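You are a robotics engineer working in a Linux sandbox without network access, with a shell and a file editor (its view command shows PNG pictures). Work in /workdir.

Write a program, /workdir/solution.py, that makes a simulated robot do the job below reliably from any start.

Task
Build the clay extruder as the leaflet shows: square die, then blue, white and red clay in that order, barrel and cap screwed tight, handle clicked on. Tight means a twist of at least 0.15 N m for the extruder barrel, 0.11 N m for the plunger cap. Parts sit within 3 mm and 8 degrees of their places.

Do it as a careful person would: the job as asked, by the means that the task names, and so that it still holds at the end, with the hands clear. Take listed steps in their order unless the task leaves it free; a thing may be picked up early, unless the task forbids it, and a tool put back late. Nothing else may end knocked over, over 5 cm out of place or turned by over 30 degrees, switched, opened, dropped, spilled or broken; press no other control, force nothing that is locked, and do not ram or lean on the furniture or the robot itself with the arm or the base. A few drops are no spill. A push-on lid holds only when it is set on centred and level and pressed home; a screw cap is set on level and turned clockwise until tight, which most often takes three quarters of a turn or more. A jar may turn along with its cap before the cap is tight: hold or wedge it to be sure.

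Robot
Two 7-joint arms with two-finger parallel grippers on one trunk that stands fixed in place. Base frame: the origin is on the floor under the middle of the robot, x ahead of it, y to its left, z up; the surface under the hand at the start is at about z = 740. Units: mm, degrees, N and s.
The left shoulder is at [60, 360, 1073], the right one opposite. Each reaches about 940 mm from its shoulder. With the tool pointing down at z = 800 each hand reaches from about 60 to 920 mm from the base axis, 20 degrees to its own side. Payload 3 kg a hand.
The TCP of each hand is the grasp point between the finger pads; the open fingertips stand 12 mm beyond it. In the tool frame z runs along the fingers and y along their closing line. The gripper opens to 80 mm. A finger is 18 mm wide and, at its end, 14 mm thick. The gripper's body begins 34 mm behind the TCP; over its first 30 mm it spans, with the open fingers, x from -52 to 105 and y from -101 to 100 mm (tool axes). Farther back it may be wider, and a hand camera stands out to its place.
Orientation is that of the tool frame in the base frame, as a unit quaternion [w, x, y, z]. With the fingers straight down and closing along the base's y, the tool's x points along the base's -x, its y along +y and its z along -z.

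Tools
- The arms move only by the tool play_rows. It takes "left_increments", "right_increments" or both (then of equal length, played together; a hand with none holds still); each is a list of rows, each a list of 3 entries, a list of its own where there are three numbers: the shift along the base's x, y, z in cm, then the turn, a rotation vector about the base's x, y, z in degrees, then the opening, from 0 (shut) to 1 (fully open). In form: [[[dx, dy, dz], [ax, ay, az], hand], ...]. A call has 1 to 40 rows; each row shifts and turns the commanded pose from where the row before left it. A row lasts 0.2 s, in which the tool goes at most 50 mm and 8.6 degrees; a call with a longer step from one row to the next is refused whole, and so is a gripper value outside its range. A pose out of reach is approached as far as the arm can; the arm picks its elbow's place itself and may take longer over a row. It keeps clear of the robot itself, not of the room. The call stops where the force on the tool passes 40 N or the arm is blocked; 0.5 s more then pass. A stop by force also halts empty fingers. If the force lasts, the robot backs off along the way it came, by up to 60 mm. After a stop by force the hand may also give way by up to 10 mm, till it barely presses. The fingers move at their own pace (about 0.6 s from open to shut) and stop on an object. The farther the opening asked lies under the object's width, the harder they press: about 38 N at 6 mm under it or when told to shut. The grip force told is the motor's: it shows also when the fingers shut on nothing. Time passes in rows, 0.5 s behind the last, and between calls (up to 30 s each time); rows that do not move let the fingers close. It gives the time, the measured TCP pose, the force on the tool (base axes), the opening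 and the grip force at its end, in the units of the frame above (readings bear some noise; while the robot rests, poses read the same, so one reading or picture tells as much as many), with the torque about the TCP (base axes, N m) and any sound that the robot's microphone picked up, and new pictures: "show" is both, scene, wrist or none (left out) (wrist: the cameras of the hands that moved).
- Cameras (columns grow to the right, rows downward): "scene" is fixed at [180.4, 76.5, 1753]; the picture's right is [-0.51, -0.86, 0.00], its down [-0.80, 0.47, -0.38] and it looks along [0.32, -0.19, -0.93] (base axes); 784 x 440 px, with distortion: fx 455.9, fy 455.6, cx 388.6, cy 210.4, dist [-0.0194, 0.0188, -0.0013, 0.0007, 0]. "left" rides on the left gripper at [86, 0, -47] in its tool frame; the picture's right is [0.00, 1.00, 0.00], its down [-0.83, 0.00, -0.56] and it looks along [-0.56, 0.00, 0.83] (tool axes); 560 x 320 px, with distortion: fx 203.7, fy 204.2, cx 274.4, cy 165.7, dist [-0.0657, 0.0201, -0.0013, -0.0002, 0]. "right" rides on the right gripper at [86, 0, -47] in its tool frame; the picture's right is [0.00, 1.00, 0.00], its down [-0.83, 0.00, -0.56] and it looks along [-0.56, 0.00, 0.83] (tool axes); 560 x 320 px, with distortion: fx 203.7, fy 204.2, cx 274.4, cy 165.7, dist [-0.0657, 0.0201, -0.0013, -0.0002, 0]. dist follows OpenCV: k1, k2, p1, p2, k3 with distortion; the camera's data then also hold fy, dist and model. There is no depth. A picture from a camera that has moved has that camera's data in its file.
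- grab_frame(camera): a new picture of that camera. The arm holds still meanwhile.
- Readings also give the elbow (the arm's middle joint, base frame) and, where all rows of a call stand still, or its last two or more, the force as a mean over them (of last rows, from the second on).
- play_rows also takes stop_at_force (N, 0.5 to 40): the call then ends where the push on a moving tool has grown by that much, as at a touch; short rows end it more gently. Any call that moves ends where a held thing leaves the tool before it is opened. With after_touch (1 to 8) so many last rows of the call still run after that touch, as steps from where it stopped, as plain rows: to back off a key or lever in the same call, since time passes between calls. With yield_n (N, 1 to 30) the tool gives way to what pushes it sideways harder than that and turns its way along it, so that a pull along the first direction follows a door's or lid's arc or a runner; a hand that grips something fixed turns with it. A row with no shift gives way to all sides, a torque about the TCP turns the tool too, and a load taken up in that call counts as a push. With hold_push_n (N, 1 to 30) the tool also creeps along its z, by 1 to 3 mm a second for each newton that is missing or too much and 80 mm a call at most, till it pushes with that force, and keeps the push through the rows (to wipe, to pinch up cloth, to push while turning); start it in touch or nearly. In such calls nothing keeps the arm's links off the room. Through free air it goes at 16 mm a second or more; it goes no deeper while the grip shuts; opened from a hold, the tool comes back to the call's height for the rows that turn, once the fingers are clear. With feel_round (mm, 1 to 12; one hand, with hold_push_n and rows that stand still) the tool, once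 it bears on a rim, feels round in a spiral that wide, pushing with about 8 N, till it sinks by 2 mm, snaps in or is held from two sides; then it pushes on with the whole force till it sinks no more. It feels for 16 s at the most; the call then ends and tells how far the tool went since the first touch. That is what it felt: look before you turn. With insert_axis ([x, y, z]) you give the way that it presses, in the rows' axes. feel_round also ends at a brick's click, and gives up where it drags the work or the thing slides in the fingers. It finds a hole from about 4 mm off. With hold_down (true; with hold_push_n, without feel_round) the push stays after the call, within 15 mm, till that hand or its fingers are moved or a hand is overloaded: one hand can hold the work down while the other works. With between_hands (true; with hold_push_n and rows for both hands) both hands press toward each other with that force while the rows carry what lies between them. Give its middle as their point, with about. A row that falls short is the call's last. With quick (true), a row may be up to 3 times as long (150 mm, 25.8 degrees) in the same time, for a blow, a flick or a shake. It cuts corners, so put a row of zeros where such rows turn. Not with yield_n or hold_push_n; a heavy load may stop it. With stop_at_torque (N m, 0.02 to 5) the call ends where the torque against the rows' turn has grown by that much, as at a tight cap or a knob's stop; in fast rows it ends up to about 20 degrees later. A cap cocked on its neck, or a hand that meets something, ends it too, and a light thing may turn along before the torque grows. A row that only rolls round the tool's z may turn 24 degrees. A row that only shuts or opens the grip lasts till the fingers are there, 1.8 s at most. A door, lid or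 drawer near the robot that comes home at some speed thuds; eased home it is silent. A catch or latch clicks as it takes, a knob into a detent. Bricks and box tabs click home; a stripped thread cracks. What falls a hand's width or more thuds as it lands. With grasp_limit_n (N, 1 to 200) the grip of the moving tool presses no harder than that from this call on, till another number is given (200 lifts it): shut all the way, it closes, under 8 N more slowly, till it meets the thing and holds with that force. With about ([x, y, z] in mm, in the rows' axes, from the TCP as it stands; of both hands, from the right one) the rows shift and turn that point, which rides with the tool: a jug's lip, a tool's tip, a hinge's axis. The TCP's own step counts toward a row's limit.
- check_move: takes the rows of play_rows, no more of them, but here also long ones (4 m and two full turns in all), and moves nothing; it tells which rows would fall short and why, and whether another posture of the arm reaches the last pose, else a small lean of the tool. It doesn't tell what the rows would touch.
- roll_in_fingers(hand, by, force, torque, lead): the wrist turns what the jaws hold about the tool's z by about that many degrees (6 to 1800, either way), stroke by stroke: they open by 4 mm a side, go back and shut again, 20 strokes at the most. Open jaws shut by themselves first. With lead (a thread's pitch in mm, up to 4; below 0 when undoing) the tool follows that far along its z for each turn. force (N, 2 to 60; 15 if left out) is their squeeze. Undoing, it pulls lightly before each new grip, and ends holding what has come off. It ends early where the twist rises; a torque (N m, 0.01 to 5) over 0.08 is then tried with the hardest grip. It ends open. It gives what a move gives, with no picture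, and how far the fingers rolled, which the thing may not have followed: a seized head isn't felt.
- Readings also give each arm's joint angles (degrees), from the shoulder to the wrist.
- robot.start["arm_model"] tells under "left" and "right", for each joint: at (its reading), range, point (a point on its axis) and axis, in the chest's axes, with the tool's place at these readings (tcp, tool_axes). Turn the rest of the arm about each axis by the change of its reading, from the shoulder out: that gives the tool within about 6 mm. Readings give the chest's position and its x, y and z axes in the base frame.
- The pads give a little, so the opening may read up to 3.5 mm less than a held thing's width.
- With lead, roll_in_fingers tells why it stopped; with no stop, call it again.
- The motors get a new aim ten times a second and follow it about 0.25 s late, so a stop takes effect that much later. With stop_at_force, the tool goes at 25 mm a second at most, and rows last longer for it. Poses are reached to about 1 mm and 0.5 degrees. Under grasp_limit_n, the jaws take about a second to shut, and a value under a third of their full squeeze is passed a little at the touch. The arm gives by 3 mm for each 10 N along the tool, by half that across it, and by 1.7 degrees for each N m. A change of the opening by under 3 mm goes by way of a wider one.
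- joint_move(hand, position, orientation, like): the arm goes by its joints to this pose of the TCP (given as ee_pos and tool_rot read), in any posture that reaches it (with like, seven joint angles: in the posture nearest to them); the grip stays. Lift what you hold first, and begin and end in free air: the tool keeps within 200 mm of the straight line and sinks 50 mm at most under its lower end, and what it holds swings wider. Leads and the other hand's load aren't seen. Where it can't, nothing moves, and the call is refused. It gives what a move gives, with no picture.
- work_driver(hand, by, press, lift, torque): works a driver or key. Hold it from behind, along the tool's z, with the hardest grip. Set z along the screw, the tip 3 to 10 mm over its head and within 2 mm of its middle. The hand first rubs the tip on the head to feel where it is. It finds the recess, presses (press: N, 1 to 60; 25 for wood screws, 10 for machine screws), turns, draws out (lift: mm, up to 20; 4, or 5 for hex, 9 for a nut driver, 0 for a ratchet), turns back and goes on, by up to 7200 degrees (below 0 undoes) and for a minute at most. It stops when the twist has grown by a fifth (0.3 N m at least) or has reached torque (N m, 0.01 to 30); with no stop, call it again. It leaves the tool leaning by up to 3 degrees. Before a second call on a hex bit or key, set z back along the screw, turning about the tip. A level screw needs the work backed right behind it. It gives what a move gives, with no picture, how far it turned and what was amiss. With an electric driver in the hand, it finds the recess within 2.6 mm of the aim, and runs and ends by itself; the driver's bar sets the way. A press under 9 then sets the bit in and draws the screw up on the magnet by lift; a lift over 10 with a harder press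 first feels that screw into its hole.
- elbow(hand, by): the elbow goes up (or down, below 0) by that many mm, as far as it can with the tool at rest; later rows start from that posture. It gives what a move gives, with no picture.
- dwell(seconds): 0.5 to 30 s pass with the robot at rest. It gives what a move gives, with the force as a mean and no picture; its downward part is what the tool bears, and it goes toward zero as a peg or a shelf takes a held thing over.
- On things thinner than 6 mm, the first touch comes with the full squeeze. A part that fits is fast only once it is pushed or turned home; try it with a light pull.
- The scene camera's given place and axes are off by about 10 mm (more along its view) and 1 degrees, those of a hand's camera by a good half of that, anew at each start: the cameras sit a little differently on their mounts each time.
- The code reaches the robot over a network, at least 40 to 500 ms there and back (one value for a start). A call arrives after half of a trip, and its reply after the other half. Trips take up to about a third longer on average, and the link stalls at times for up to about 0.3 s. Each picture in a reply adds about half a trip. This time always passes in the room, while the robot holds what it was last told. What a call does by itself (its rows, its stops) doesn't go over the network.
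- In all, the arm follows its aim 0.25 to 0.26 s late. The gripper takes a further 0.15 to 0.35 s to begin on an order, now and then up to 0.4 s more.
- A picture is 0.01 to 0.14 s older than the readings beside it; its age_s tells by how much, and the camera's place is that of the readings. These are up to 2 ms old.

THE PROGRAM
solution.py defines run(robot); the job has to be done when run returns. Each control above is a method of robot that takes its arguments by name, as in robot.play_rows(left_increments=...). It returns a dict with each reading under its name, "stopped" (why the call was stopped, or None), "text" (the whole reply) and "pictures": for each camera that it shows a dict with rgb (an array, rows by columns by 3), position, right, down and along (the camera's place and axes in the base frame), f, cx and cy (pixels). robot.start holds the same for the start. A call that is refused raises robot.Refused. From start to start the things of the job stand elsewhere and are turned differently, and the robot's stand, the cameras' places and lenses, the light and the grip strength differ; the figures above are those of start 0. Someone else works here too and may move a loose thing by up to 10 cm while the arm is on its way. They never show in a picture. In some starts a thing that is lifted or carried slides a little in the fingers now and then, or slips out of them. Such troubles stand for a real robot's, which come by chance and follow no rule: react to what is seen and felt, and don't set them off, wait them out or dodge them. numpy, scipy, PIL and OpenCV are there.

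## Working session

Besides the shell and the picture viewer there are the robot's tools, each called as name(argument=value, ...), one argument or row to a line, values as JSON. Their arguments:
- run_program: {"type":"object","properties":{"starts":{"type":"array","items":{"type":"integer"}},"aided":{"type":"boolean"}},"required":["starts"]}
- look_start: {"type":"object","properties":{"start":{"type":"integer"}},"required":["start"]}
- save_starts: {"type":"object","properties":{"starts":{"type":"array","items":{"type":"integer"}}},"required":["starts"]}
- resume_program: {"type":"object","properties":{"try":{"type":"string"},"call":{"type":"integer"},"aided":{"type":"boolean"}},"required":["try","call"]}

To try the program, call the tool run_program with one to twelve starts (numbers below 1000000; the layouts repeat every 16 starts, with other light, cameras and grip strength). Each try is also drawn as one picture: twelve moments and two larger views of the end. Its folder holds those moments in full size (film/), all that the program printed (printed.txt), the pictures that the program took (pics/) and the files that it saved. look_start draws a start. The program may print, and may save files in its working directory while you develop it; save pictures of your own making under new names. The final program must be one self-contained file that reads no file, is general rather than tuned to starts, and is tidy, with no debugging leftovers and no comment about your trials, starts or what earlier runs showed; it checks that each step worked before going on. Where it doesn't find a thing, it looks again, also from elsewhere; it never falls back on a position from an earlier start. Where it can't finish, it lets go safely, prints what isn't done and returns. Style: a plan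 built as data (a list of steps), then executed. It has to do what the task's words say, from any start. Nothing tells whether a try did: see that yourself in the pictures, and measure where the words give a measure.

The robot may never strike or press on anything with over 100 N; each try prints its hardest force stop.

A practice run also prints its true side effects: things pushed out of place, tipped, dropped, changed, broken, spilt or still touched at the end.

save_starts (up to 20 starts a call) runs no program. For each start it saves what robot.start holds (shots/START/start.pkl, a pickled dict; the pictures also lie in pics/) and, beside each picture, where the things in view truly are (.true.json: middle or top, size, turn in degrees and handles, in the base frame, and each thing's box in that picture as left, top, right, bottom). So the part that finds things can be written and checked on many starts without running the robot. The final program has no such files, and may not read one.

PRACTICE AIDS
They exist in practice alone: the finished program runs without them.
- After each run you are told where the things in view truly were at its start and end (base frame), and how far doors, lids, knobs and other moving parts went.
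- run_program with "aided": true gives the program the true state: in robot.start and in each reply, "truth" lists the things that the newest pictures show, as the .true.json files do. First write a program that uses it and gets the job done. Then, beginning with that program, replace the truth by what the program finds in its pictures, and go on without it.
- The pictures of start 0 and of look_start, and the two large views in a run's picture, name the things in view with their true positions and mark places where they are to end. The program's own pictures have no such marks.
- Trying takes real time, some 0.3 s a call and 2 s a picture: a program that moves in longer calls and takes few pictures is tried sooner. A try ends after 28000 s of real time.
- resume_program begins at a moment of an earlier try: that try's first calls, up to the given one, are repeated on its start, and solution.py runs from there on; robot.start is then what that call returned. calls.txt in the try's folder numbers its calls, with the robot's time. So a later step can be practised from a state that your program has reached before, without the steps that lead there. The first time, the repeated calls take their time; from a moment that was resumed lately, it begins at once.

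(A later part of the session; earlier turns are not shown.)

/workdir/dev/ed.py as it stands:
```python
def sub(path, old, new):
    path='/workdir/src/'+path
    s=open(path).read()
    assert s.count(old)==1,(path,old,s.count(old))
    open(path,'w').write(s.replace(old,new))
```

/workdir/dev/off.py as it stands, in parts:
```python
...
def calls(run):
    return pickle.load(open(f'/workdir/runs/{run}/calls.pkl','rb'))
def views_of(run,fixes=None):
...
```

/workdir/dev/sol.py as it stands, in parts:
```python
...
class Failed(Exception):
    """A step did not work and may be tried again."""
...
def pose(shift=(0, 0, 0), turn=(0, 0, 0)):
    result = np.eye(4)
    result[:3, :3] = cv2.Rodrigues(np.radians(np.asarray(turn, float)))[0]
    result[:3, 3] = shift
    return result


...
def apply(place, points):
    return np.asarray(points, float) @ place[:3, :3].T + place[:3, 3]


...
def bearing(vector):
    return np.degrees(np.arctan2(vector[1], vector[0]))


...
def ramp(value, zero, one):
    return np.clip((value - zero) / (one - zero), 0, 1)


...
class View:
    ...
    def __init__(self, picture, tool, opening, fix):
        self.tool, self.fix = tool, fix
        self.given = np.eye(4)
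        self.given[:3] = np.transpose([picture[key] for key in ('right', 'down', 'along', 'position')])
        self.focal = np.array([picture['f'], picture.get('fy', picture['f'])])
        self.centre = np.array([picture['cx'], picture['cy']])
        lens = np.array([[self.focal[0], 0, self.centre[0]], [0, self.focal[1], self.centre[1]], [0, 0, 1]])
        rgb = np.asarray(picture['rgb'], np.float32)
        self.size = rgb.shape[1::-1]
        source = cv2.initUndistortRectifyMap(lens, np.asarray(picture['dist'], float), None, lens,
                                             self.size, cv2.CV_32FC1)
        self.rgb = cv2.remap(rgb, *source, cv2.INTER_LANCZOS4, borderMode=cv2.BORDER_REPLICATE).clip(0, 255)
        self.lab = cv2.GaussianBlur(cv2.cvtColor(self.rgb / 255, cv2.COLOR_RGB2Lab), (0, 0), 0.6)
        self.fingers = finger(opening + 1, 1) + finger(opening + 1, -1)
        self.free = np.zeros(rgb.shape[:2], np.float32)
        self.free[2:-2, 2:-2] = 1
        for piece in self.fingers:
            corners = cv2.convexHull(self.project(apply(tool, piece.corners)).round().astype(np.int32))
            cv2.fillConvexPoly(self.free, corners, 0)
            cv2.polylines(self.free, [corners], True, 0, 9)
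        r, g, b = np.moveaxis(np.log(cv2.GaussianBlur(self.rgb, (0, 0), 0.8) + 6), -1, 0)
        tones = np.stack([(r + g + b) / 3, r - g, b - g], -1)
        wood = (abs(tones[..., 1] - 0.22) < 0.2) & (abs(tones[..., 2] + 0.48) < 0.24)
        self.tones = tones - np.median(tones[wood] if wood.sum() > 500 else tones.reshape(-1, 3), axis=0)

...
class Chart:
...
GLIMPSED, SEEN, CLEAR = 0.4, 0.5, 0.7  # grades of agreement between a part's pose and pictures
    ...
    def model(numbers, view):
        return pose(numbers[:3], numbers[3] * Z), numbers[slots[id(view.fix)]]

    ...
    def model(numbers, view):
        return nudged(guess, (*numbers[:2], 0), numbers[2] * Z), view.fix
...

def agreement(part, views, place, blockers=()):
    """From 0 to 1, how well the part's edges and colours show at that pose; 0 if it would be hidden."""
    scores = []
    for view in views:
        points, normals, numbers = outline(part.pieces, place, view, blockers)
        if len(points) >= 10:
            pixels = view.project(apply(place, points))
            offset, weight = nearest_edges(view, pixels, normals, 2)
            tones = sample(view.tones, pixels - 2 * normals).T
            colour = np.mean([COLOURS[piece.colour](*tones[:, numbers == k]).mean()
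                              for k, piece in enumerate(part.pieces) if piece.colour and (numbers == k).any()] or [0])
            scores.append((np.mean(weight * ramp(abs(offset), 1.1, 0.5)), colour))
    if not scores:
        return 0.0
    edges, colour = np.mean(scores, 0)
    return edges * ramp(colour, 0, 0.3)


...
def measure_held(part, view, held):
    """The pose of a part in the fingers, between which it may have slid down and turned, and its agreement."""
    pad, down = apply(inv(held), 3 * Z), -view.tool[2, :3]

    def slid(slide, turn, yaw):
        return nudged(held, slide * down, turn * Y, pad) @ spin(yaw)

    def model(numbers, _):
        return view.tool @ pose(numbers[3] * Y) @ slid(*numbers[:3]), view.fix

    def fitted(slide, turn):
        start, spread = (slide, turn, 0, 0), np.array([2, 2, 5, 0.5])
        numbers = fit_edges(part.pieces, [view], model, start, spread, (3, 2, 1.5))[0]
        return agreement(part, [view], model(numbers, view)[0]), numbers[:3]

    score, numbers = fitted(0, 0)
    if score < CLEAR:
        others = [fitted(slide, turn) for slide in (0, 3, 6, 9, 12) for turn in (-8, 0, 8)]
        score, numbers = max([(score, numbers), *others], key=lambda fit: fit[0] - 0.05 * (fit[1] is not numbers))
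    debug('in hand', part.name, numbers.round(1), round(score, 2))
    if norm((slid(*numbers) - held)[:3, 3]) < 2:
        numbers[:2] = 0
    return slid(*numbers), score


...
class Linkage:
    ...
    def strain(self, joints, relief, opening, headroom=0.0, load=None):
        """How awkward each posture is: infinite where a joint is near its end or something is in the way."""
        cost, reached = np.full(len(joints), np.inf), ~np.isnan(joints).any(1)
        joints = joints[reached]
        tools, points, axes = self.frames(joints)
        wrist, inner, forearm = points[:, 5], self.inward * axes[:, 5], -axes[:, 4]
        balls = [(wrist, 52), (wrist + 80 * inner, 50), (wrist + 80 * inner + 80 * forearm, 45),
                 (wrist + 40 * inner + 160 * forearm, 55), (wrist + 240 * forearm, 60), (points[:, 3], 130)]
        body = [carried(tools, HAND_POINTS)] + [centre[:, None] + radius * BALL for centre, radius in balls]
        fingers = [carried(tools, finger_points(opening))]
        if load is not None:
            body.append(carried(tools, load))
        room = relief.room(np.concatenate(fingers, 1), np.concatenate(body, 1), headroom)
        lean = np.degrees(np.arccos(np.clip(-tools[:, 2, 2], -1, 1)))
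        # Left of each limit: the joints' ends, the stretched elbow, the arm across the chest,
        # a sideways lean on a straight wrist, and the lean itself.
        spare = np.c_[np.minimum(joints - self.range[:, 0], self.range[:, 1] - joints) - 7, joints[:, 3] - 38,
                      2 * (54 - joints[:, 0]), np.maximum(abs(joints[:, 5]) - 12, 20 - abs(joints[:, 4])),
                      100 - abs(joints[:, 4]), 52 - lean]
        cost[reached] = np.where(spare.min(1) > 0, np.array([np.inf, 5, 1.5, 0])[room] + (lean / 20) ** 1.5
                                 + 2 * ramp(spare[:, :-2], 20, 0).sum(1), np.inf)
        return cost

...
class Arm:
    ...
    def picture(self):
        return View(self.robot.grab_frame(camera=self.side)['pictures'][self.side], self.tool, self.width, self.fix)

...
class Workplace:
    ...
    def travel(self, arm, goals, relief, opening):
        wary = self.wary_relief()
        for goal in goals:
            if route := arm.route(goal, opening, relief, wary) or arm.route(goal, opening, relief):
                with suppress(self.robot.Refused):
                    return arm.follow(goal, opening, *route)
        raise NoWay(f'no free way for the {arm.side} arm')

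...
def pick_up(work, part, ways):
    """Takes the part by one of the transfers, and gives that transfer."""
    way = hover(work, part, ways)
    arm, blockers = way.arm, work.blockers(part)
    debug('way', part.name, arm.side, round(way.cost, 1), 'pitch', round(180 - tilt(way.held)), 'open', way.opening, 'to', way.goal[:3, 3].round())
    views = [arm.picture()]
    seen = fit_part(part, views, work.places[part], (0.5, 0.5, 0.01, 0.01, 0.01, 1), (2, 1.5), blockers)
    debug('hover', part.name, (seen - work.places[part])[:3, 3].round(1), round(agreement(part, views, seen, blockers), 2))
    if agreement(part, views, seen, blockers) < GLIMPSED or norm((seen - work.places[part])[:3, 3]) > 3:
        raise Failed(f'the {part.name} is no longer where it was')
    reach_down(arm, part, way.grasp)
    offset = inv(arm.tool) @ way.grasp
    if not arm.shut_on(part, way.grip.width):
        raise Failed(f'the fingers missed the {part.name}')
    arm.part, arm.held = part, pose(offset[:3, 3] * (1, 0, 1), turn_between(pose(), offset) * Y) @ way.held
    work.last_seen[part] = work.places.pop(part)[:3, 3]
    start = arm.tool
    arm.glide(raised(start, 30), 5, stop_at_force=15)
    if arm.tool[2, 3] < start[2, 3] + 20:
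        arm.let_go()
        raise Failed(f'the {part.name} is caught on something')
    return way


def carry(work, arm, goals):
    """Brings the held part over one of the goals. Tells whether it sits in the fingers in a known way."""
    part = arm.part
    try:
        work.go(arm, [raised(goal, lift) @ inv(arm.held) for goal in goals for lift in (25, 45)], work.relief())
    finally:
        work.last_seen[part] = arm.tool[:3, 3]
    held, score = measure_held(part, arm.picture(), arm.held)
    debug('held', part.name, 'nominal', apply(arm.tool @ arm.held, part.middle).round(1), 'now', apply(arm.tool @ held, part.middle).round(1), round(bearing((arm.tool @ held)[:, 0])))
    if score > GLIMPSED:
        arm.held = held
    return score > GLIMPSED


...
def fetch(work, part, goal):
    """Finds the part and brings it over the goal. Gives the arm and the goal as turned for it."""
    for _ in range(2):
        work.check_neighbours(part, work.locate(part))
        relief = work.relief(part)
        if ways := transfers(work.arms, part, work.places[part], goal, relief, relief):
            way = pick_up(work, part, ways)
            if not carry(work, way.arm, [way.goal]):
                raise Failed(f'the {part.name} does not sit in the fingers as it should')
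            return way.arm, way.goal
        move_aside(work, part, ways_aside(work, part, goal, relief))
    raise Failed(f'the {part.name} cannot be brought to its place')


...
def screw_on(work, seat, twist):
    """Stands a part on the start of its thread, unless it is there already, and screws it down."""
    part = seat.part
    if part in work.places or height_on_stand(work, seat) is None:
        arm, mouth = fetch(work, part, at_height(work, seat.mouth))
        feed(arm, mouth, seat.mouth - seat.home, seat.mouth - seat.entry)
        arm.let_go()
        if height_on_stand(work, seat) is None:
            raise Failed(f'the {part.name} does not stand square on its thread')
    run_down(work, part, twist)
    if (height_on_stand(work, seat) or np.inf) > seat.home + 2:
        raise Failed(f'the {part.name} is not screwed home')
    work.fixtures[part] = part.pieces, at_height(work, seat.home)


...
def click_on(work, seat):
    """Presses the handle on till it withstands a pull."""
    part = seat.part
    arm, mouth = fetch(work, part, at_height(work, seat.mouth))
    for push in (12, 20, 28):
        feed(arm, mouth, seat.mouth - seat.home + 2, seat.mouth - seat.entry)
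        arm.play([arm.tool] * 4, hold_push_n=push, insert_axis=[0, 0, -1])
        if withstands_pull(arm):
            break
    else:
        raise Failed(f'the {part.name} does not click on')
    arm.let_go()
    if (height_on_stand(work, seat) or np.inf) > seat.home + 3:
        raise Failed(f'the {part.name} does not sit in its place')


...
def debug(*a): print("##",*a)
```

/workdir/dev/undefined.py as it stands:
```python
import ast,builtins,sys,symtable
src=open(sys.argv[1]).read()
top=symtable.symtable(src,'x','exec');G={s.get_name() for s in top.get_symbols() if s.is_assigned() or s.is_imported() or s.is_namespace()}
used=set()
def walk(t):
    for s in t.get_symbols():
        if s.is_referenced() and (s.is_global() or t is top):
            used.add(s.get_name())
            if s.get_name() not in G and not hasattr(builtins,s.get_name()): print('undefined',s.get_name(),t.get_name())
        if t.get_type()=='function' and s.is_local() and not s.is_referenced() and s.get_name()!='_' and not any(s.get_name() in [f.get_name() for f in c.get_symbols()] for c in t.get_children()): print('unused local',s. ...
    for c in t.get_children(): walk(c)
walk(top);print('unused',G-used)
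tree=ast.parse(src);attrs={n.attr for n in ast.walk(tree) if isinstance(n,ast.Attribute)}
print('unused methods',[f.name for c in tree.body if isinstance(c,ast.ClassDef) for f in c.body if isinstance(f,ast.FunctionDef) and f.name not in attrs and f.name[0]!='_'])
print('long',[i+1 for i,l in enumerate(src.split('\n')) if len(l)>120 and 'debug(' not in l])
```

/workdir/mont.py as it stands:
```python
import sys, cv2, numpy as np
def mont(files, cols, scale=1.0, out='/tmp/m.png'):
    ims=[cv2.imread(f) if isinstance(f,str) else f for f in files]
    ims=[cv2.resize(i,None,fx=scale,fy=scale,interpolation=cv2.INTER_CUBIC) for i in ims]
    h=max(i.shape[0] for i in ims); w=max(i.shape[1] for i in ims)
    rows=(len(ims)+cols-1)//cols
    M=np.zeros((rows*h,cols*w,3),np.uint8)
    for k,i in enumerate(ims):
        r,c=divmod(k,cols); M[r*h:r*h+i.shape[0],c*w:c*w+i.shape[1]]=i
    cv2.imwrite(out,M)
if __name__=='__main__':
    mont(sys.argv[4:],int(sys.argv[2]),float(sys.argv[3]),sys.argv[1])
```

```bash
cd /workdir && cat > dev/lg.sh <<'E'
#!/bin/sh
# lg.sh run [pattern]: debug lines, with truth of the picture before 'in hand' lines
awk '/PIC/{p=$0} /^## (in hand|on stand)/{if(p~/\(/)print "   " substr(p,1,150); p=""} /^## /{print NR": "substr($0,4,170)} /REFUSED|Traceback/{print}' /workdir/runs/$1/out.txt | grep -E "${2:-.}"
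E
chmod +x dev/lg.sh; dev/lg.sh 019_start47 | head -70; dev/lg.sh 019_start35
```

```text
1: STEP find the stand and the parts
44: STEP lay the square die in the cup
50: examine square die [416.1 196.5 761. ] 0 81 0.89
51: neighbour barrel 2 0.95
52: neighbour cap 2 0.96
57: way square die right 1.9 pitch 0 open 49.0 to [560. -80. 796.]
59: hover square die [-0.2 -1.2 -0. ] 0.92
   [61] PIC right [('square d', [560.0, -81.0, 822.0], -83.0, 0)]
69: in hand square die [3.4 0.3 5.6] 0.88
70: held square die nominal [560.2 -81.5 824. ] now [560.2 -81.5 820.6] 96
76: feed square die False 1.5 of 1.8 [-0.2  0.1]
85: hole 0.97 [array([-0.4,  0.5, -0.2]), array([-0.4,  0.5,  0.3]), array([-0.4,  0.5, 87.4])]
86: STEP clear the way
118: examine white clay [ 542.7 -198.7  749.9] 0 11 0.87
119: neighbour cap 0 0.0
125: examine cap [433.8 -19.2 781.4] 0 -2 0.9
131: examine handle [ 605.4 -174.2  749.7] 0 84 0.95
134: way handle right 5.2 pitch 0 open 44.0 to [ 600. -280.  740.]
136: hover handle [ 0.5 -1.  -0. ] 0.84
   [125] PIC right [('tee hand', [600.0, -281.0, 776.0], 0.0, 0)]
144: in hand handle [ 1.1 -0.6 -0.1] 0.78
145: held handle nominal [ 599.5 -281.   775.1] now [ 599.5 -281.   775.1] 0
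152: STEP screw the barrel in tight
159: examine barrel [484.2 100.6 802.5] 0 -2 0.94
160: neighbour cap 2 0.93
164: way barrel left 0.5 pitch 7 open 50.0 to [560. -80. 796.]
166: hover barrel [ 0.8  0.7 -0. ] 0.87
   [150] PIC left [('extruder', [560.0, -80.0, 874.0], -92.0, 0)]
176: in hand barrel [ 2.  -0.5  0.2] 0.81
177: held barrel nominal [559.8 -79.7 875.1] now [559.8 -80.1 873.1] 90
191: feed barrel True 5.9 of 8.0 [0.  0.5]
200: on stand barrel [ 0.2 -0.1  2.9] tilt 0.1 yaw 1.0 0.86
212: roll None 1010.0 875.9
214: roll the twist at the wrist rose to the torque asked for 312.0 877.8
222: on stand barrel [-0.1  0.  -1.6] tilt 0.0 yaw -1.3 0.86
223: STEP drop in the blue clay
230: examine blue clay [ 460.2 -457.7  749.7] 0 -14 0.94
233: way blue clay right 0.4 pitch 0 open 43.0 to [560. -80. 893.]
235: hover blue clay [-0.  -0.6  0. ] 0.88
   [207] PIC right [('clay slu', [560.0, -81.0, 929.0], -111.0, 1)]
244: in hand blue clay [ 0.7  0.  -0.4] 0.83
245: held blue clay nominal [559.7 -80.7 928.1] now [559.7 -80.7 928.1] 60
254: feed blue clay False 8.0 of 7.4 [0.2 0.2]
261: bore [-1.42 -0.34  0.75]
262: STEP drop in the white clay
271: examine white clay [ 542.8 -198.5  749.8] 0 8 0.73
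272: neighbour cap 1 0.96
276: way white clay right 1.5 pitch 0 open 43.0 to [560. -80. 893.]
278: hover white clay [ 0.9 -0.7  0. ] 0.5
   [241] PIC right [('clay slu', [560.0, -80.0, 929.0], 49.0, 0)]
287: in hand white clay [ 1.4  1.3 -0. ] 0.04
288: held white clay nominal [559.4 -79.8 928.4] now [559.4 -79.8 928.4] 105
289: TROUBLE the white clay does not sit in the fingers as it should
   [244] PIC right [('clay slu', [600.0, -360.0, 775.0], 94.0, 0)]
293: in hand white clay [1.4 1.6 0.3] 0.15
294: held white clay nominal [ 600.3 -360.4  774.5] now [ 600.3 -360.4  774.5] 150
300: STEP drop in the white clay
307: examine white clay [ 599.8 -360.6  749.8] 0 144 0.85
310: way white clay right 0.0 pitch 0 open 43.0 to [560. -80. 893.]
312: hover white clay [ 0.4 -0.6  0. ] 0.46
   [266] PIC right [('clay slu', [559.0, -80.0, 929.0], 95.0, 0)]
321: in hand white clay [ 1.4  1.3 -0.1] 0.0
322: held white clay nominal [559.3 -79.9 928.8] now [559.3 -79.9 928.8] 90
323: TROUBLE the white clay does not sit in the fingers as it should
   [269] PIC right [('clay slu', [599.0, -360.0, 775.0], -175.0, 0)]
327: in hand white clay [1.3 0.  1.1] 0.03
328: held white clay nominal [ 598.7 -360.1  775.3] now [ 598.7 -360.1  775.3] -178
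333: STEP drop in the white clay
340: examine white clay [ 598.3 -360.7  749.8] 0 178 0.86
343: way white clay right 0.0 pitch 0 open 43.0 to [560. -80. 893.]
1: STEP find the stand and the parts
44: STEP lay the square die in the cup
50: examine square die [521.3 236.6 761. ] 0 5 0.89
51: neighbour barrel 2 0.99
[50] joint_move REFUSED it found no way there; nothing moved
[51] joint_move REFUSED it found no way there; nothing moved
[52] joint_move REFUSED it found no way there; nothing moved
59: way square die right 2.0 pitch 7 open 49.0 to [610. -30. 797.]
61: hover square die [-0.3 -1.1 -0. ] 0.92
   [64] PIC right [('square d', [610.0, -31.0, 826.0], -96.0, 1)]
71: in hand square die [ 0.8  0.4 -5. ] 0.88
72: held square die nominal [610.3 -30.8 825.8] now [610.3 -30.8 825.8] -5
81: feed square die False -2.4 of -2.8 [0.1 0.9]
89: hole 0.97 [array([-0.4,  0.1, -1.3]), array([-0.4,  0.1, -0.4]), array([-0.4,  0.1, 88.3])]
90: STEP clear the way
95: examine blue clay [691.3 -20.5 749.4] 90 -91 0.81
96: neighbour barrel 1 0.98
97: neighbour cap 0 0.0
102: examine cap [501.7 -98.7 781.5] 0 35 0.87
106: way blue clay right 6.0 pitch 90 open 43.5 to [ 657. -277.  750.]
108: hover blue clay [-0.8 -0.1 -0. ] 0.92
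   [100] PIC right [('clay slu', [648.0, -271.0, 776.0], -135.0, 90)]
118: in hand blue clay [0.7 0.7 8. ] 0.83
119: held blue clay nominal [ 648.6 -270.4  775.4] now [ 648.6 -270.4  775.4] -136
124: STEP screw the barrel in tight
131: examine barrel [599.8 148.7 802.5] 0 -1 0.97
135: way barrel right 0.0 pitch 0 open 50.0 to [610. -30. 797.]
137: hover barrel [ 0.1 -1.3 -0. ] 0.88
   [123] PIC right [('extruder', [609.0, -30.0, 874.0], -84.0, 0)]
147: in hand barrel [ 1.3 -0.4 -0.9] 0.83
148: held barrel nominal [608.8 -29.5 874.2] now [608.8 -29.5 874.2] 104
155: feed barrel True 3.9 of 8.0 [0.2 0.1]
162: on stand barrel [ 0.4 -0.5  2.9] tilt 0.4 yaw -3.5 0.91
180: roll None 940.0 876.1
182: roll the twist at the wrist rose to the torque asked for 227.0 877.8
190: on stand barrel [ 0.2 -0.4 -1.5] tilt 0.4 yaw 1.8 0.9
191: STEP drop in the blue clay
198: examine blue clay [ 647.7 -271.6  749.5] 90 -134 0.77
201: way blue clay right 8.6 pitch 45 open 43.0 to [610. -30. 894.]
203: hover blue clay [-0.5  0.  -0. ] 0.71
   [177] PIC right [('clay slu', [611.0, -31.0, 929.0], 63.0, 179)]
212: in hand blue clay [ 0.3 -2.9 -0.8] 0.59
213: held blue clay nominal [610.1 -30.6 929. ] now [610.1 -30.6 929. ] 134
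220: feed blue clay True 2.7 of 4.5 [-0.  -0.1]
222: felt 6.1 [-0.5 -0.1]
231: bore [-1.3  -0.37  0.72]
232: STEP drop in the white clay
238: examine white clay [ 628.2 -121.5  750.1] 0 2 0.86
239: neighbour cap 2 0.92
243: way white clay right 5.0 pitch 0 open 43.0 to [610. -30. 894.]
245: hover white clay [-0.4  0.5  0. ] 0.86
   [209] PIC right [('clay slu', [610.0, -29.0, 929.0], 103.0, 0)]
254: in hand white clay [0.2 8.6 3.4] 0.36
255: held white clay nominal [610.2 -29.7 929.2] now [609.3 -28.9 929.1] 154
256: TROUBLE the white clay does not sit in the fingers as it should
   [212] PIC right [('clay slu', [650.0, -270.0, 776.0], -77.0, 0)]
260: in hand white clay [0.7 1.1 0.2] 0.14
261: held white clay nominal [ 650.  -270.   776.2] now [ 650.  -270.   776.2] -30
266: STEP drop in the white clay
273: examine white clay [ 650.  -269.9  750. ] 0 -29 0.83
274: neighbour cap 0 0.0
280: examine cap [501.8 -98.7 781.6] 0 44 0.87
284: way white clay right 0.0 pitch 0 open 43.0 to [610. -30. 894.]
286: hover white clay [-0.1 -0.2  0. ] 0.39
287: TROUBLE the white clay is no longer where it was
288: STEP drop in the white clay
295: examine white clay [ 650.  -269.7  750.1] 0 -26 0.85
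296: neighbour cap 0 0.0
303: examine cap [502.  -98.6 781.5] 0 56 0.9
307: way white clay right 0.0 pitch 0 open 43.0 to [610. -30. 894.]
309: hover white clay [ 0.2 -0.4  0. ] 0.33
310: TROUBLE the white clay is no longer where it was
311: STEP drop in the white clay
317: examine white clay [ 650. -270.  750.] 0 -26 0.86
318: neighbour cap 0 0.0
324: examine cap [501.8 -98.6 781.6] 0 67 0.87
328: way white clay right 0.0 pitch 0 open 43.0 to [610. -30. 894.]
330: hover white clay [-0.3  0.2  0. ] 0.85
   [269] PIC right [('clay slu', [611.0, -31.0, 927.0], -72.0, 0)]
339: in hand white clay [ 1.8 -2.  -0.7] 0.43
340: held white clay nominal [610.5 -30.7 928.1] now [610.5 -30.7 928.1] -46
349: feed white clay False 7.0 of 7.6 [-0.2 -0.7]
356: bore [-0.45 -0.15  0.28]
357: STEP drop in the red clay
365: examine red clay [ 673.8 -108.7  749.9] 0 7 0.92
366: neighbour cap 1 0.93
370: way red clay right 5.0 pitch 0 open 43.0 to [610. -30. 894.]
372: hover red clay [-0.2  0.3 -0. ] 0.9
   [301] PIC right [('clay slu', [609.0, -30.0, 929.0], 62.0, 0)]
380: in hand red clay [ 1.   2.1 -0.5] 0.91
381: held red clay nominal [609.4 -30.3 928.7] now [609.4 -30.3 928.7] 150
392: feed red clay False 7.1 of 7.3 [-0.  -0.2]
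399: bore [-0.73  0.41  0.31]
400: STEP screw the cap on
407: examine cap [501.9 -98.8 781.5] 0 61 0.91
410: way cap right 0.0 pitch 0 open 34.5 to [610. -30. 894.]
412: hover cap [-0.   0.3 -0. ] 0.9
   [334] PIC right [('plunger ', [610.0, -30.0, 960.0], -91.0, 0)]
421: in hand cap [0.9 0.2 1.5] 0.89
422: held cap nominal [609.6 -30.  960.1] now [609.6 -30.  960.1] -103
429: feed cap True 6.4 of 9.5 [ 0.3 -0.3]
437: on stand cap [0.2 0.  3.4] tilt 0.2 yaw -2.3 0.89
449: roll None 1010.0 953.5
451: roll the twist at the wrist rose to the torque asked for 222.0 953.6
459: on stand cap [ 0.   0.2 -1.3] tilt 0.2 yaw 6.8 0.89
460: STEP tighten the cap
472: tighten cap stopped in row 10 (right hand): the torque grew by the amount asked; the commanded pose is now the measured one [-0.03  0.02 -0.11] [-0.3  2.4 -0.6]
474: STEP click the handle on
482: examine handle [ 664.1 -188.3  749.8] 0 54 0.97
485: way handle right 1.5 pitch 7 open 44.0 to [610. -30. 967.]
487: hover handle [-0.1 -0.4 -0. ] 0.91
   [396] PIC right [('tee hand', [609.0, -29.0, 1003.0], 90.0, 0)]
496: in hand handle [ 0.1  0.3 -0.2] 0.73
497: held handle nominal [ 609.4  -29.8 1002.1] now [ 609.4  -29.8 1002.1] 90
508: feed handle False 10.1 of 10.5 [ 0.2 -0.2]
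516: pull 0.2 [ 0.6  0.  -4.5]
523: on stand handle [ 0.4 -0.  -2. ] tilt 1.0 yaw 0.2 0.99
```

```bash
cd /workdir/dev && grep -n "PIC.*\(plunger\|extruder\)" ../runs/019_start35/out.txt | tail -7 | cut -c1-200; python - <<'E'
from off import *
ims=[]
for run,ns in (('019_start47',(233,241,244,258,266)),('019_start35',(201,209,212,238,269))):
    L,V,fx=views_of(run)
    for n in ns:
        v=min(V,key=lambda v:abs(v.n-n))
        ims.append(cv2.resize(v.rgb[140:320,185:365,::-1].astype('u1'),None,fx=1.4,fy=1.4,interpolation=cv2.INTER_CUBIC));cv2.putText(ims[-1],str(v.n),(5,20),0,.6,(255,255,255))
mont(ims,5,1)
L=calls('019_start35')
for n,k,r,t in L[48:56]:
    if n=='joint_move': print(np.round(k['position']),np.round(k['like']),isinstance(r,tuple))
E
```

```text
159:[133] PIC right [('extruder', [610.0, -30.0, 845.0], -83.0, 0)]
187:[158] PIC right [('square d', [610.0, -30.0, 785.0], -92.0, 0), ('extruder', [610.0, -30.0, 840.0], -95.0, 0)]
420:[334] PIC right [('plunger ', [610.0, -30.0, 960.0], -91.0, 0)]
434:[345] PIC right [('plunger ', [610.0, -30.0, 929.0], -93.0, 0)]
456:[364] PIC right [('clay slu', [611.0, -30.0, 798.0], 79.0, 180), ('clay slu', [610.0, -30.0, 838.0], 66.0, 0), ('extruder', [610.0, -30.0, 840.0], -96.0, 0), ('plunger ', [610.0, -30.0, 925.0], -8
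479:[383] PIC right [('clay slu', [610.0, -30.0, 818.0], -74.0, 0), ('extruder', [610.0, -30.0, 840.0], -98.0, 0), ('plunger ', [610.0, -30.0, 925.0], -95.0, 0)]
520:[417] PIC right [('clay slu', [610.0, -30.0, 818.0], -73.0, 0), ('plunger ', [610.0, -30.0, 925.0], -94.0, 0), ('tee hand', [610.0, -30.0, 967.0], 90.0, 0)]
[ 430.  349. 1080.] [  2. -32.   0. 149.   0.  64.   2.] False
[521. 237. 882.] [ 52.  50.   0.  71.  -0.  59. -43.] True
[521. 237. 882.] [ 52.  50.   0.  71.  -0.  59. -28.] True
[521. 237. 882.] [52. 50.  0. 71. -0. 59. 92.] True
[521. 236. 882.] [ 51.  46.   0.  79.   7.  50. -48.] False
```

View /tmp/m.png

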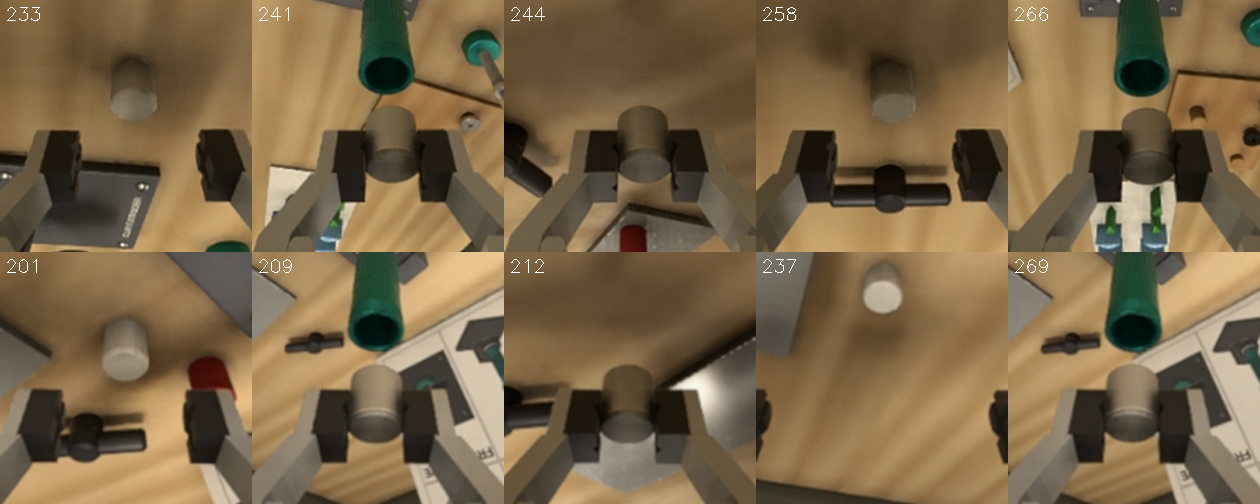

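```bash
cd /workdir/dev && python - <<'E'
from ed import sub
sub('e_motion.py',"2 * (54 - joints[:, 0])","2 * (51 - joints[:, 0])")
sub('d_find.py','''def agreement(part, views, place, blockers=()):
    """From 0 to 1, how well the part's edges and colours show at that pose; 0 if it would be hidden."""''',
'''def agreement(part, views, place, blockers=(), shaded=False):
    """From 0 to 1, how well the part's edges and, unless it is shaded, its colours show at that pose."""''')
sub('d_find.py',"    return edges * ramp(colour, 0, 0.3)","    return edges if shaded else edges * ramp(colour, 0, 0.3)")
sub('d_find.py','''    """The pose of a part in the fingers, between which it may have slid down and turned, and its agreement."""''',
'''    """The pose of a part in the fingers, between which it may have slid down and turned."""''')
sub('d_find.py',"agreement(part, [view], model(numbers, view)[0]), numbers[:3]","agreement(part, [view], model(numbers, view)[0], shaded=True), numbers[:3]")
sub('d_find.py','''    score, numbers = fitted(0, 0)
    if score < CLEAR:
        others = [fitted(slide, turn) for slide in (0, 3, 6, 9, 12) for turn in (-8, 0, 8)]
        score, numbers = max([(score, numbers), *others], key=lambda fit: fit[0] - 0.05 * (fit[1] is not numbers))
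    debug('in hand', part.name, numbers.round(1), round(score, 2))
    if norm((slid(*numbers) - held)[:3, 3]) < 2:
        numbers[:2] = 0
    return slid(*numbers), score
''','''    def travel(numbers):
        return norm((slid(*numbers) - held)[:3, 3])

    fits = [fitted(0, 0)]
    if fits[0][0] < CLEAR:
        fits += [fitted(slide, turn) for slide in (0, 3, 6, 9, 12) for turn in (-8, 0, 8)]
    score, numbers = max(fits, key=lambda fit: fit[0] - 0.08 * (travel(fit[1]) > 2))
    debug('in hand', part.name, numbers.round(1), round(score, 2), len(fits))
    if score < SEEN:
        return held
    return slid(*numbers) if travel(numbers) > 2 else slid(0, 0, numbers[2])
''')
sub('g_handle.py','''    """Brings the held part over one of the goals. Tells whether it sits in the fingers in a known way."""''',
'''    """Brings the held part over one of the goals, and sees how it sits in the fingers by then."""''')
sub('g_handle.py','''    held, score = measure_held(part, arm.picture(), arm.held)
    debug('held', part.name, 'nominal', apply(arm.tool @ arm.held, part.middle).round(1), 'now', apply(arm.tool @ held, part.middle).round(1), round(bearing((arm.tool @ held)[:, 0])))
    if score > GLIMPSED:
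        arm.held = held
    return score > GLIMPSED
''','''    arm.held = measure_held(part, arm.picture(), arm.held)
    debug('held', part.name, apply(arm.tool @ arm.held, part.middle).round(1), round(bearing((arm.tool @ arm.held)[:, 0])))
''')
sub('g_handle.py','''            if not carry(work, way.arm, [way.goal]):
                raise Failed(f'the {part.name} does not sit in the fingers as it should')
''','''            carry(work, way.arm, [way.goal])
''')
sub('g_handle.py','''    debug('hover', part.name, (seen - work.places[part])[:3, 3].round(1), round(agreement(part, views, seen, blockers), 2))
    if agreement(part, views, seen, blockers) < GLIMPSED or norm((seen - work.places[part])[:3, 3]) > 3:
''','''    score = agreement(part, views, seen, blockers, shaded=True)
    debug('hover', part.name, (seen - work.places[part])[:3, 3].round(1), round(score, 2))
    if score < 0.3 or norm((seen - work.places[part])[:3, 3]) > 3:
''')
sub('h_steps.py',"> seat.home + 2:","> seat.home + 1:")
sub('h_steps.py',"> seat.home + 3:","> seat.home + 1:")
E
sh build.sh dev; python undefined.py sol.py | grep -v 'unused local'
```

```text
unused {'run'}
unused methods []
long [223, 693, 1174, 1178, 1277, 1288, 1365, 1414]
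```

run_program(
  starts=[47,41,34,39],
  aided=true,
)

```text
start 47: the program ran to its end; ended at 737 s after 371 calls; force stops 0; side effects: none; picture: runs/020_start47/film.png
truly, at the start (base frame, mm): square die middle [416.0, 197.0, 761.0], turned -97.0 degrees; clay slug middle [461.0, -457.0, 750.0], turned -116.0 degrees; clay slug middle [543.0, -199.0, 750.0], turned 44.0 degrees; clay slug middle [479.0, -287.0, 756.0], turned 91.0 degrees; extruder barrel middle [484.0, 101.0, 802.0], turned -97.0 degrees; plunger cap middle [434.0, -19.0, 781.0], turned 109.0 degrees; tee handle middle [606.0, -174.0, 750.0], turned 84.0 degrees; leaf rod middle [525.0, 288.0, 763.0], turned -103.0 degrees; leaf rod middle [600.0, 347.0, 763.0], turned -91.0 degrees; leaf rod middle [525.0, 347.0, 763.0], turned -80.0 degrees; filler rod middle [605.0, 406.0, 763.0], turned -90.0 degrees; die board middle [449.0, 135.0, 755.0], turned -97.0 degrees; filler rod middle [525.0, 406.0, 763.0], turned -97.0 degrees; triangle die middle [409.0, 140.0, 761.0], turned -97.0 degrees; small tile middle [419.0, -244.0, 743.0], turned -54.0 degrees; clay work tile middle [565.0, 405.0, 743.0], turned -90.0 degrees
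truly, at the end (base frame, mm): square die middle [560.0, -80.0, 785.0], turned -91.0 degrees; clay slug middle [559.0, -80.0, 818.0], turned 36.0 degrees; clay slug middle [560.0, -80.0, 838.0], turned 97.0 degrees; extruder barrel middle [560.0, -80.0, 840.0], turned -105.0 degrees; plunger cap middle [560.0, -80.0, 925.0], turned 112.0 degrees; tee handle middle [560.0, -80.0, 967.0], turned -90.0 degrees; leaf rod middle [525.0, 347.0, 763.0], turned -80.0 degrees; filler rod middle [525.0, 406.0, 763.0], turned -97.0 degrees; leaf rod middle [525.0, 288.0, 763.0], turned -103.0 degrees; filler rod middle [525.0, 463.0, 763.0], turned -85.0 degrees; small tile middle [419.0, -244.0, 743.0], turned -54.0 degrees; leaf rod middle [600.0, 347.0, 763.0], turned -91.0 degrees; filler rod middle [605.0, 406.0, 763.0], turned -90.0 degrees; clay work tile middle [565.0, 405.0, 743.0], turned -90.0 degrees; filler rod middle [605.0, 463.0, 763.0], turned -91.0 degrees; triangle die middle [409.0, 140.0, 761.0], turned -97.0 degrees
calls 371 real 576 cpu 58

start 41: the program ran to its end; ended at 937 s after 475 calls; force stops 0; side effects: none; picture: runs/020_start41/film.png
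truly, at the start (base frame, mm): square die middle [535.0, 206.0, 761.0], turned -94.0 degrees; clay slug middle [679.0, -302.0, 750.0], turned 44.0 degrees; clay slug middle [675.0, -185.0, 750.0], turned -10.0 degrees; clay slug middle [478.0, -343.0, 750.0], turned 91.0 degrees; extruder barrel middle [609.0, 114.0, 802.0], turned -94.0 degrees; plunger cap middle [529.0, -195.0, 781.0], turned 82.0 degrees; tee handle middle [368.0, -262.0, 750.0], turned 96.0 degrees; leaf rod middle [525.0, 288.0, 763.0], turned -103.0 degrees; triangle die middle [532.0, 149.0, 761.0], turned -94.0 degrees; small tile middle [539.0, -339.0, 743.0], turned -86.0 degrees; leaf rod middle [525.0, 347.0, 763.0], turned -80.0 degrees; die board middle [571.0, 147.0, 755.0], turned -94.0 degrees; round die middle [528.0, 92.0, 761.0], turned -94.0 degrees; leaf rod middle [600.0, 347.0, 763.0], turned -91.0 degrees; filler rod middle [525.0, 406.0, 763.0], turned -97.0 degrees; filler rod middle [605.0, 406.0, 763.0], turned -90.0 degrees
truly, at the end (base frame, mm): square die middle [560.0, -80.0, 785.0], turned -89.0 degrees; clay slug middle [560.0, -80.0, 798.0], turned 44.0 degrees; clay slug middle [560.0, -79.0, 818.0], turned -12.0 degrees; clay slug middle [561.0, -79.0, 838.0], turned 25.0 degrees; extruder barrel middle [560.0, -80.0, 840.0], turned -108.0 degrees; plunger cap middle [560.0, -80.0, 925.0], turned 84.0 degrees; tee handle middle [560.0, -80.0, 967.0], turned 90.0 degrees; leaf rod middle [525.0, 347.0, 763.0], turned -80.0 degrees; filler rod middle [525.0, 406.0, 763.0], turned -97.0 degrees; leaf rod middle [525.0, 288.0, 763.0], turned -103.0 degrees; small tile middle [539.0, -339.0, 743.0], turned -86.0 degrees; leaf rod middle [600.0, 347.0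, 763.0], turned -91.0 degrees; filler rod middle [605.0, 406.0, 763.0], turned -90.0 degrees; clay work tile middle [565.0, 405.0, 743.0], turned -90.0 degrees; filler rod middle [605.0, 463.0, 763.0], turned -91.0 degrees; triangle die middle [531.0, 149.0, 761.0], turned -94.0 degrees
drop in the white clay: the white clay is no longer where it was
drop in the red clay: no free way for the right arm
drop in the red clay: no free way for the right arm
drop in the red clay: no free way for the right arm
calls 475 real 712 cpu 80

start 34: the program ran to its end; ended at 933 s after 417 calls; force stops 0; side effects: none; picture: runs/020_start34/film.png
truly, at the start (base frame, mm): square die middle [574.0, 191.0, 761.0], turned -77.0 degrees; clay slug middle [825.0, 7.0, 750.0], turned 45.0 degrees; clay slug middle [896.0, -370.0, 750.0], turned -145.0 degrees; clay slug middle [765.0, -186.0, 750.0], turned 93.0 degrees; extruder barrel middle [672.0, 125.0, 802.0], turned -77.0 degrees; plunger cap middle [825.0, -123.0, 781.0], turned 5.0 degrees; tee handle middle [702.0, -99.0, 750.0], turned -17.0 degrees; leaf rod middle [675.0, 338.0, 763.0], turned -103.0 degrees; leaf rod middle [675.0, 397.0, 763.0], turned -80.0 degrees; leaf rod middle [750.0, 397.0, 763.0], turned -91.0 degrees; filler rod middle [675.0, 456.0, 763.0], turned -97.0 degrees; triangle die middle [587.0, 136.0, 761.0], turned -77.0 degrees; die board middle [626.0, 145.0, 755.0], turned -77.0 degrees; filler rod middle [755.0, 456.0, 763.0], turned -90.0 degrees; clay work tile middle [715.0, 455.0, 743.0], turned -90.0 degrees; filler rod middle [675.0, 513.0, 763.0], turned -85.0 degrees
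truly, at the end (base frame, mm): clay slug middle [710.0, -30.0, 798.0], turned 126.0 degrees; extruder barrel middle [710.0, -30.0, 840.0], turned 41.0 degrees; plunger cap middle [710.0, -30.0, 925.0], turned 3.0 degrees; tee handle middle [710.0, -30.0, 967.0], turned -89.0 degrees; leaf rod middle [675.0, 338.0, 763.0], turned -103.0 degrees; leaf rod middle [675.0, 397.0, 763.0], turned -80.0 degrees; filler rod middle [675.0, 456.0, 763.0], turned -97.0 degrees; triangle die middle [587.0, 136.0, 761.0], turned -77.0 degrees; small tile middle [675.0, -250.0, 743.0], turned -90.0 degrees; filler rod middle [675.0, 513.0, 763.0], turned -85.0 degrees; die board middle [626.0, 145.0, 755.0], turned -77.0 degrees
clear the way: the blue clay is no longer where it was
clear the way: no free way for the left arm
screw the barrel in tight: the barrel does not go in
calls 417 real 717 cpu 61

start 39: the program ran to its end; ended at 824 s after 385 calls; force stops 0; side effects: none; picture: runs/020_start39/film.png
truly, at the start (base frame, mm): square die middle [763.0, 162.0, 761.0], turned -102.0 degrees; clay slug middle [844.0, -220.0, 750.0], turned 9.0 degrees; clay slug middle [840.0, -290.0, 750.0], turned -153.0 degrees; clay slug middle [811.0, -388.0, 750.0], turned 142.0 degrees; extruder barrel middle [824.0, 61.0, 802.0], turned -102.0 degrees; plunger cap middle [862.0, -70.0, 781.0], turned 33.0 degrees; tee handle middle [668.0, -70.0, 750.0], turned 136.0 degrees; leaf rod middle [725.0, 238.0, 763.0], turned -103.0 degrees; leaf rod middle [725.0, 297.0, 763.0], turned -80.0 degrees; filler rod middle [725.0, 356.0, 763.0], turned -97.0 degrees; small tile middle [725.0, -350.0, 743.0], turned -90.0 degrees; filler rod middle [725.0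, 413.0, 763.0], turned -85.0 degrees; triangle die middle [752.0, 106.0, 761.0], turned -102.0 degrees; leaf rod middle [800.0, 297.0, 763.0], turned -91.0 degrees; clay work tile middle [765.0, 355.0, 743.0], turned -90.0 degrees; round die middle [740.0, 50.0, 761.0], turned -102.0 degrees
truly, at the end (base frame, mm): square die middle [761.0, -130.0, 785.0], turned 178.0 degrees; clay slug middle [760.0, -129.0, 798.0], turned 53.0 degrees; clay slug middle [760.0, -129.0, 818.0], turned -149.0 degrees; clay slug middle [760.0, -131.0, 838.0], turned 141.0 degrees; extruder barrel middle [760.0, -130.0, 840.0], turned -160.0 degrees; plunger cap middle [760.0, -130.0, 925.0], turned 8.0 degrees; tee handle middle [760.0, -130.0, 967.0], turned -90.0 degrees; filler rod middle [725.0, 356.0, 763.0], turned -97.0 degrees; leaf rod middle [725.0, 297.0, 763.0], turned -80.0 degrees; filler rod middle [725.0, 413.0, 763.0], turned -85.0 degrees; leaf rod middle [725.0, 238.0, 763.0], turned -103.0 degrees; small tile middle [725.0, -350.0, 743.0], turned -90.0 degrees; filler rod middle [725.0, 470.0, 763.0], turned -102.0 degrees
lay the square die in the cup: no free way for the left arm
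calls 385 real 617 cpu 52
```

```bash
cd /workdir; dev/lg.sh 020_start41 | sed -n '/white clay/,$p' | grep -v 'neighbour' | head -64
```

```text
236: STEP drop in the white clay
242: examine white clay [ 675.3 -184.9  750.3] 0 -9 0.6
247: way white clay right 0.0 pitch 0 open 43.0 to [560. -80. 894.]
249: hover white clay [0. 0. 0.] 0.0
250: TROUBLE the white clay is no longer where it was
251: STEP drop in the white clay
259: examine white clay [ 675.3 -184.9  750. ] 0 -9 0.0
271: examine white clay [687.6 -91.7 750.2] 0 -16 0.74
281: examine cap [ 529.7 -195.8  781.5] 0 80 0.75
285: way white clay right 1.5 pitch 0 open 43.0 to [560. -80. 894.]
287: hover white clay [-0.5 -0.4  0. ] 0.73
   [243] PIC right [('clay slu', [560.0, -80.0, 928.0], -7.0, 0)]
296: in hand white clay [0.3 1.3 0.3] 0.78 1
297: held white clay [560.  -80.  928.9] 105
304: feed white clay False 7.9 of 7.3 [-0.  -0.3]
311: bore [-0.55 -0.16  0.28]
312: STEP drop in the red clay
318: examine red clay [ 440.8 -301.5  749.5] 90 -179 0.76
324: way red clay right 8.6 pitch 45 open 43.0 to [560. -80. 894.]
326: hover red clay [-0.5 -0.3 -0. ] 0.71
[272] joint_move REFUSED it found no way there; nothing moved
[273] joint_move REFUSED it found no way there; nothing moved
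335: TROUBLE no free way for the right arm
   [276] PIC right [('clay slu', [440.0, -310.0, 766.0], -180.0, 90)]
339: in hand red clay [-0.5 -2.6 -1.9] 0.59 16
340: held red clay [ 440.4 -310.6  765.4] -180
345: STEP drop in the red clay
353: examine red clay [ 441.1 -310.9  749.5] 90 -178 0.75
359: way red clay right 8.6 pitch 45 open 43.0 to [560. -80. 894.]
361: hover red clay [-0.1 -0.2 -0. ] 0.71
[300] joint_move REFUSED it found no way there; nothing moved
[301] joint_move REFUSED it found no way there; nothing moved
371: TROUBLE no free way for the right arm
   [304] PIC right [('clay slu', [440.0, -308.0, 766.0], -179.0, 90)]
375: in hand red clay [ 0.4 -0.3 -5.4] 0.66 16
376: held red clay [ 440.1 -309.6  765.1] -177
382: STEP drop in the red clay
392: examine red clay [ 443.3 -308.6  749.5] 90 3 0.74
398: way red clay right 8.6 pitch 45 open 43.0 to [560. -80. 894.]
400: hover red clay [-0.6 -0.  -0. ] 0.66
[330] joint_move REFUSED it found no way there; nothing moved
[331] joint_move REFUSED it found no way there; nothing moved
409: TROUBLE no free way for the right arm
   [334] PIC right [('clay slu', [434.0, -215.0, 765.0], 46.0, 90)]
413: in hand red clay [ 5.5  7.2 -0.5] 0.52 16
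414: held red clay [ 433.4 -214.   760.4] -39
423: STEP drop in the red clay
430: examine red clay [ 433.9 -215.5  749.5] 90 -133 0.77
435: way red clay right 9.6 pitch 45 open 33.0 to [560. -80. 894.]
437: hover red clay [-0.4  0.6 -0. ] 0.71
   [361] PIC right [('clay slu', [561.0, -80.0, 929.0], 51.0, 0)]
447: in hand red clay [-0.4 -1.3  0.5] 0.67 16
448: held red clay [560.3 -79.7 928.3] -150
454: feed red clay False 3.2 of 3.7 [-0.1  0. ]
463: bore [-0.84  0.43  0.33]
464: STEP screw the cap on
471: examine cap [ 529.8 -195.5  781.5] 0 88 0.82
474: way cap right 0.0 pitch 0 open 34.5 to [560. -80. 894.]
476: hover cap [-0.3 -0.3 -0. ] 0.88
   [392] PIC right [('plunger ', [560.0, -81.0, 961.0], 83.0, 0)]
486: in hand cap [ 0.  -0.1 -5.3] 0.81 1
487: held cap [560.4 -81.1 960.4] -125
495: feed cap True 6.1 of 9.5 [ 0.1 -0.3]
503: on stand cap [ 0.1 -0.3  3.9] tilt 0.2 yaw 8.0 0.86
```

```bash
cd /workdir && dev/lg.sh 020_start34 | grep -v 'neighbour' | head -60;  dev/lg.sh 020_start39 | head -24
```

```text
1: STEP find the stand and the parts
44: STEP lay the square die in the cup
50: examine square die [574.3 191.8 761. ] 0 108 0.87
56: way square die right 1.2 pitch 0 open 49.0 to [710. -30. 796.]
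58: hover square die [-1.4  0.3 -0. ] 0.84
   [61] PIC right [('square d', [710.0, -30.0, 824.0], -95.0, 0)]
68: in hand square die [ 1.8 -0.7 -3.7] 0.83 16
69: held square die [709.6 -29.8 824.8] 86
75: feed square die False -2.7 of -2.3 [ 0.7 -0.3]
84: hole 0.97 [array([ 0.4,  0.8, -1.7]), array([0.4, 0.8, 0.1]), array([ 0.4,  0.8, 87.7])]
85: STEP clear the way
91: examine blue clay [826.    7.6 750. ] 0 2 0.96
98: examine barrel [672.1 125.  802.6] 0 -2 0.76
104: way blue clay right 10.1 pitch 30 open 43.0 to [ 570. -210.  740.]
106: hover blue clay [ 0.  0. -0.] 0.0
107: TROUBLE the blue clay is no longer where it was
108: STEP clear the way
115: examine blue clay [820.4   8.7 750. ] 0 2 0.0
127: examine blue clay [818.3 104.8 750.1] 0 -9 0.98
134: way blue clay left 12.0 pitch 30 open 43.0 to [ 570. -210.  740.]
136: hover blue clay [0.6 0.3 0. ] 1.0
[119] joint_move REFUSED it found no way there; nothing moved
[120] joint_move REFUSED it found no way there; nothing moved
146: TROUBLE no free way for the left arm
[121] joint_move REFUSED it found no way there; nothing moved
[122] joint_move REFUSED it found no way there; nothing moved
[124] joint_move REFUSED it found no way there; nothing moved
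[125] joint_move REFUSED it found no way there; nothing moved
[126] joint_move REFUSED it found no way there; nothing moved
[127] joint_move REFUSED it found no way there; nothing moved
   [130] PIC left [('clay slu', [511.0, -90.0, 775.0], 124.0, 1)]
157: in hand blue clay [1.3 0.8 0.1] 0.83 1
158: held blue clay [510.8 -90.2 775.6] -158
163: STEP clear the way
170: examine handle [702.2 -98.9 749.8] 0 163 0.97
178: examine barrel [672.1 125.3 802.4] 0 -3 0.76
180: STEP screw the barrel in tight
185: examine barrel [672.1 125.  802.4] 0 -3 0.77
189: way barrel left 0.0 pitch 0 open 50.0 to [710. -30. 796.]
191: hover barrel [-0.9 -0.9 -0. ] 0.87
   [162] PIC left [('extruder', [710.0, -30.0, 873.0], -74.0, 0)]
200: in hand barrel [-4.3  1.7  0.3] 0.83 1
201: held barrel [709.9 -30.9 877.3] 60
211: feed barrel True -4.8 of 8.0 [-0.1  0.3]
213: felt -0.4 [-0.7 -0.6]
214: TROUBLE the barrel does not go in
   [176] PIC left [('extruder', [571.0, -129.0, 811.0], 61.0, 0)]
219: in hand barrel [-0.2  1.7 -0.6] 0.69 16
220: held barrel [ 572.7 -129.4  815.5] -168
225: STEP screw the barrel in tight
232: examine barrel [ 571.  -130.   792.4] 0 -164 0.85
235: way barrel right 0.0 pitch 0 open 50.0 to [710. -30. 796.]
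237: hover barrel [-0.7  1.5 -0. ] 0.89
   [197] PIC right [('extruder', [710.0, -29.0, 874.0], 56.0, 0)]
246: in hand barrel [ 0.   0.5 -0.4] 0.67 16
247: held barrel [710.2 -29.3 873.6] -60
253: feed barrel True 3.8 of 8.0 [ 0.1 -0.1]
260: on stand barrel [ 0.5 -0.5  3.1] tilt 0.3 yaw -0.6 0.84
269: roll None 940.0 876.1
271: roll the twist at the wrist rose to the torque asked for 469.0 877.0
1: STEP find the stand and the parts
44: STEP lay the square die in the cup
50: examine square die [764.  162.1 760.9] 0 -12 0.93
51: neighbour barrel 1 0.92
56: way square die left 9.4 pitch 22 open 49.0 to [ 760. -130.  796.]
58: hover square die [-1.3 -0.3 -0. ] 0.96
[60] joint_move REFUSED it found no way there; nothing moved
[61] joint_move REFUSED it found no way there; nothing moved
68: TROUBLE no free way for the left arm
   [64] PIC left [('square d', [579.0, -90.0, 769.0], 169.0, 1)]
72: in hand square die [ 0.9  1.4 -0.9] 0.61 16
73: held square die [580.  -90.7 768.9] -102
78: STEP lay the square die in the cup
85: examine square die [580.  -91.  742.9] 0 -102 0.86
88: way square die right 1.0 pitch 0 open 49.0 to [ 760. -130.  796.]
90: hover square die [ 0.6 -0.2 -0. ] 0.86
   [87] PIC right [('square d', [760.0, -130.0, 824.0], -180.0, 0)]
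101: in hand square die [0.2 1.6 0.9] 0.87 1
102: held square die [ 760.5 -130.4  823.6] -89
107: feed square die False 0.2 of 0.0 [0.7 0.1]
116: hole 0.97 [array([-0.1,  0.6, -0.5]), array([-0.1,  0.6,  1.6]), array([-0.1,  0.6, 88.8])]
117: STEP clear the way
124: examine cap [862.7 -70.5 781.5] 0 33 0.77
125: neighbour barrel 1 0.97
```

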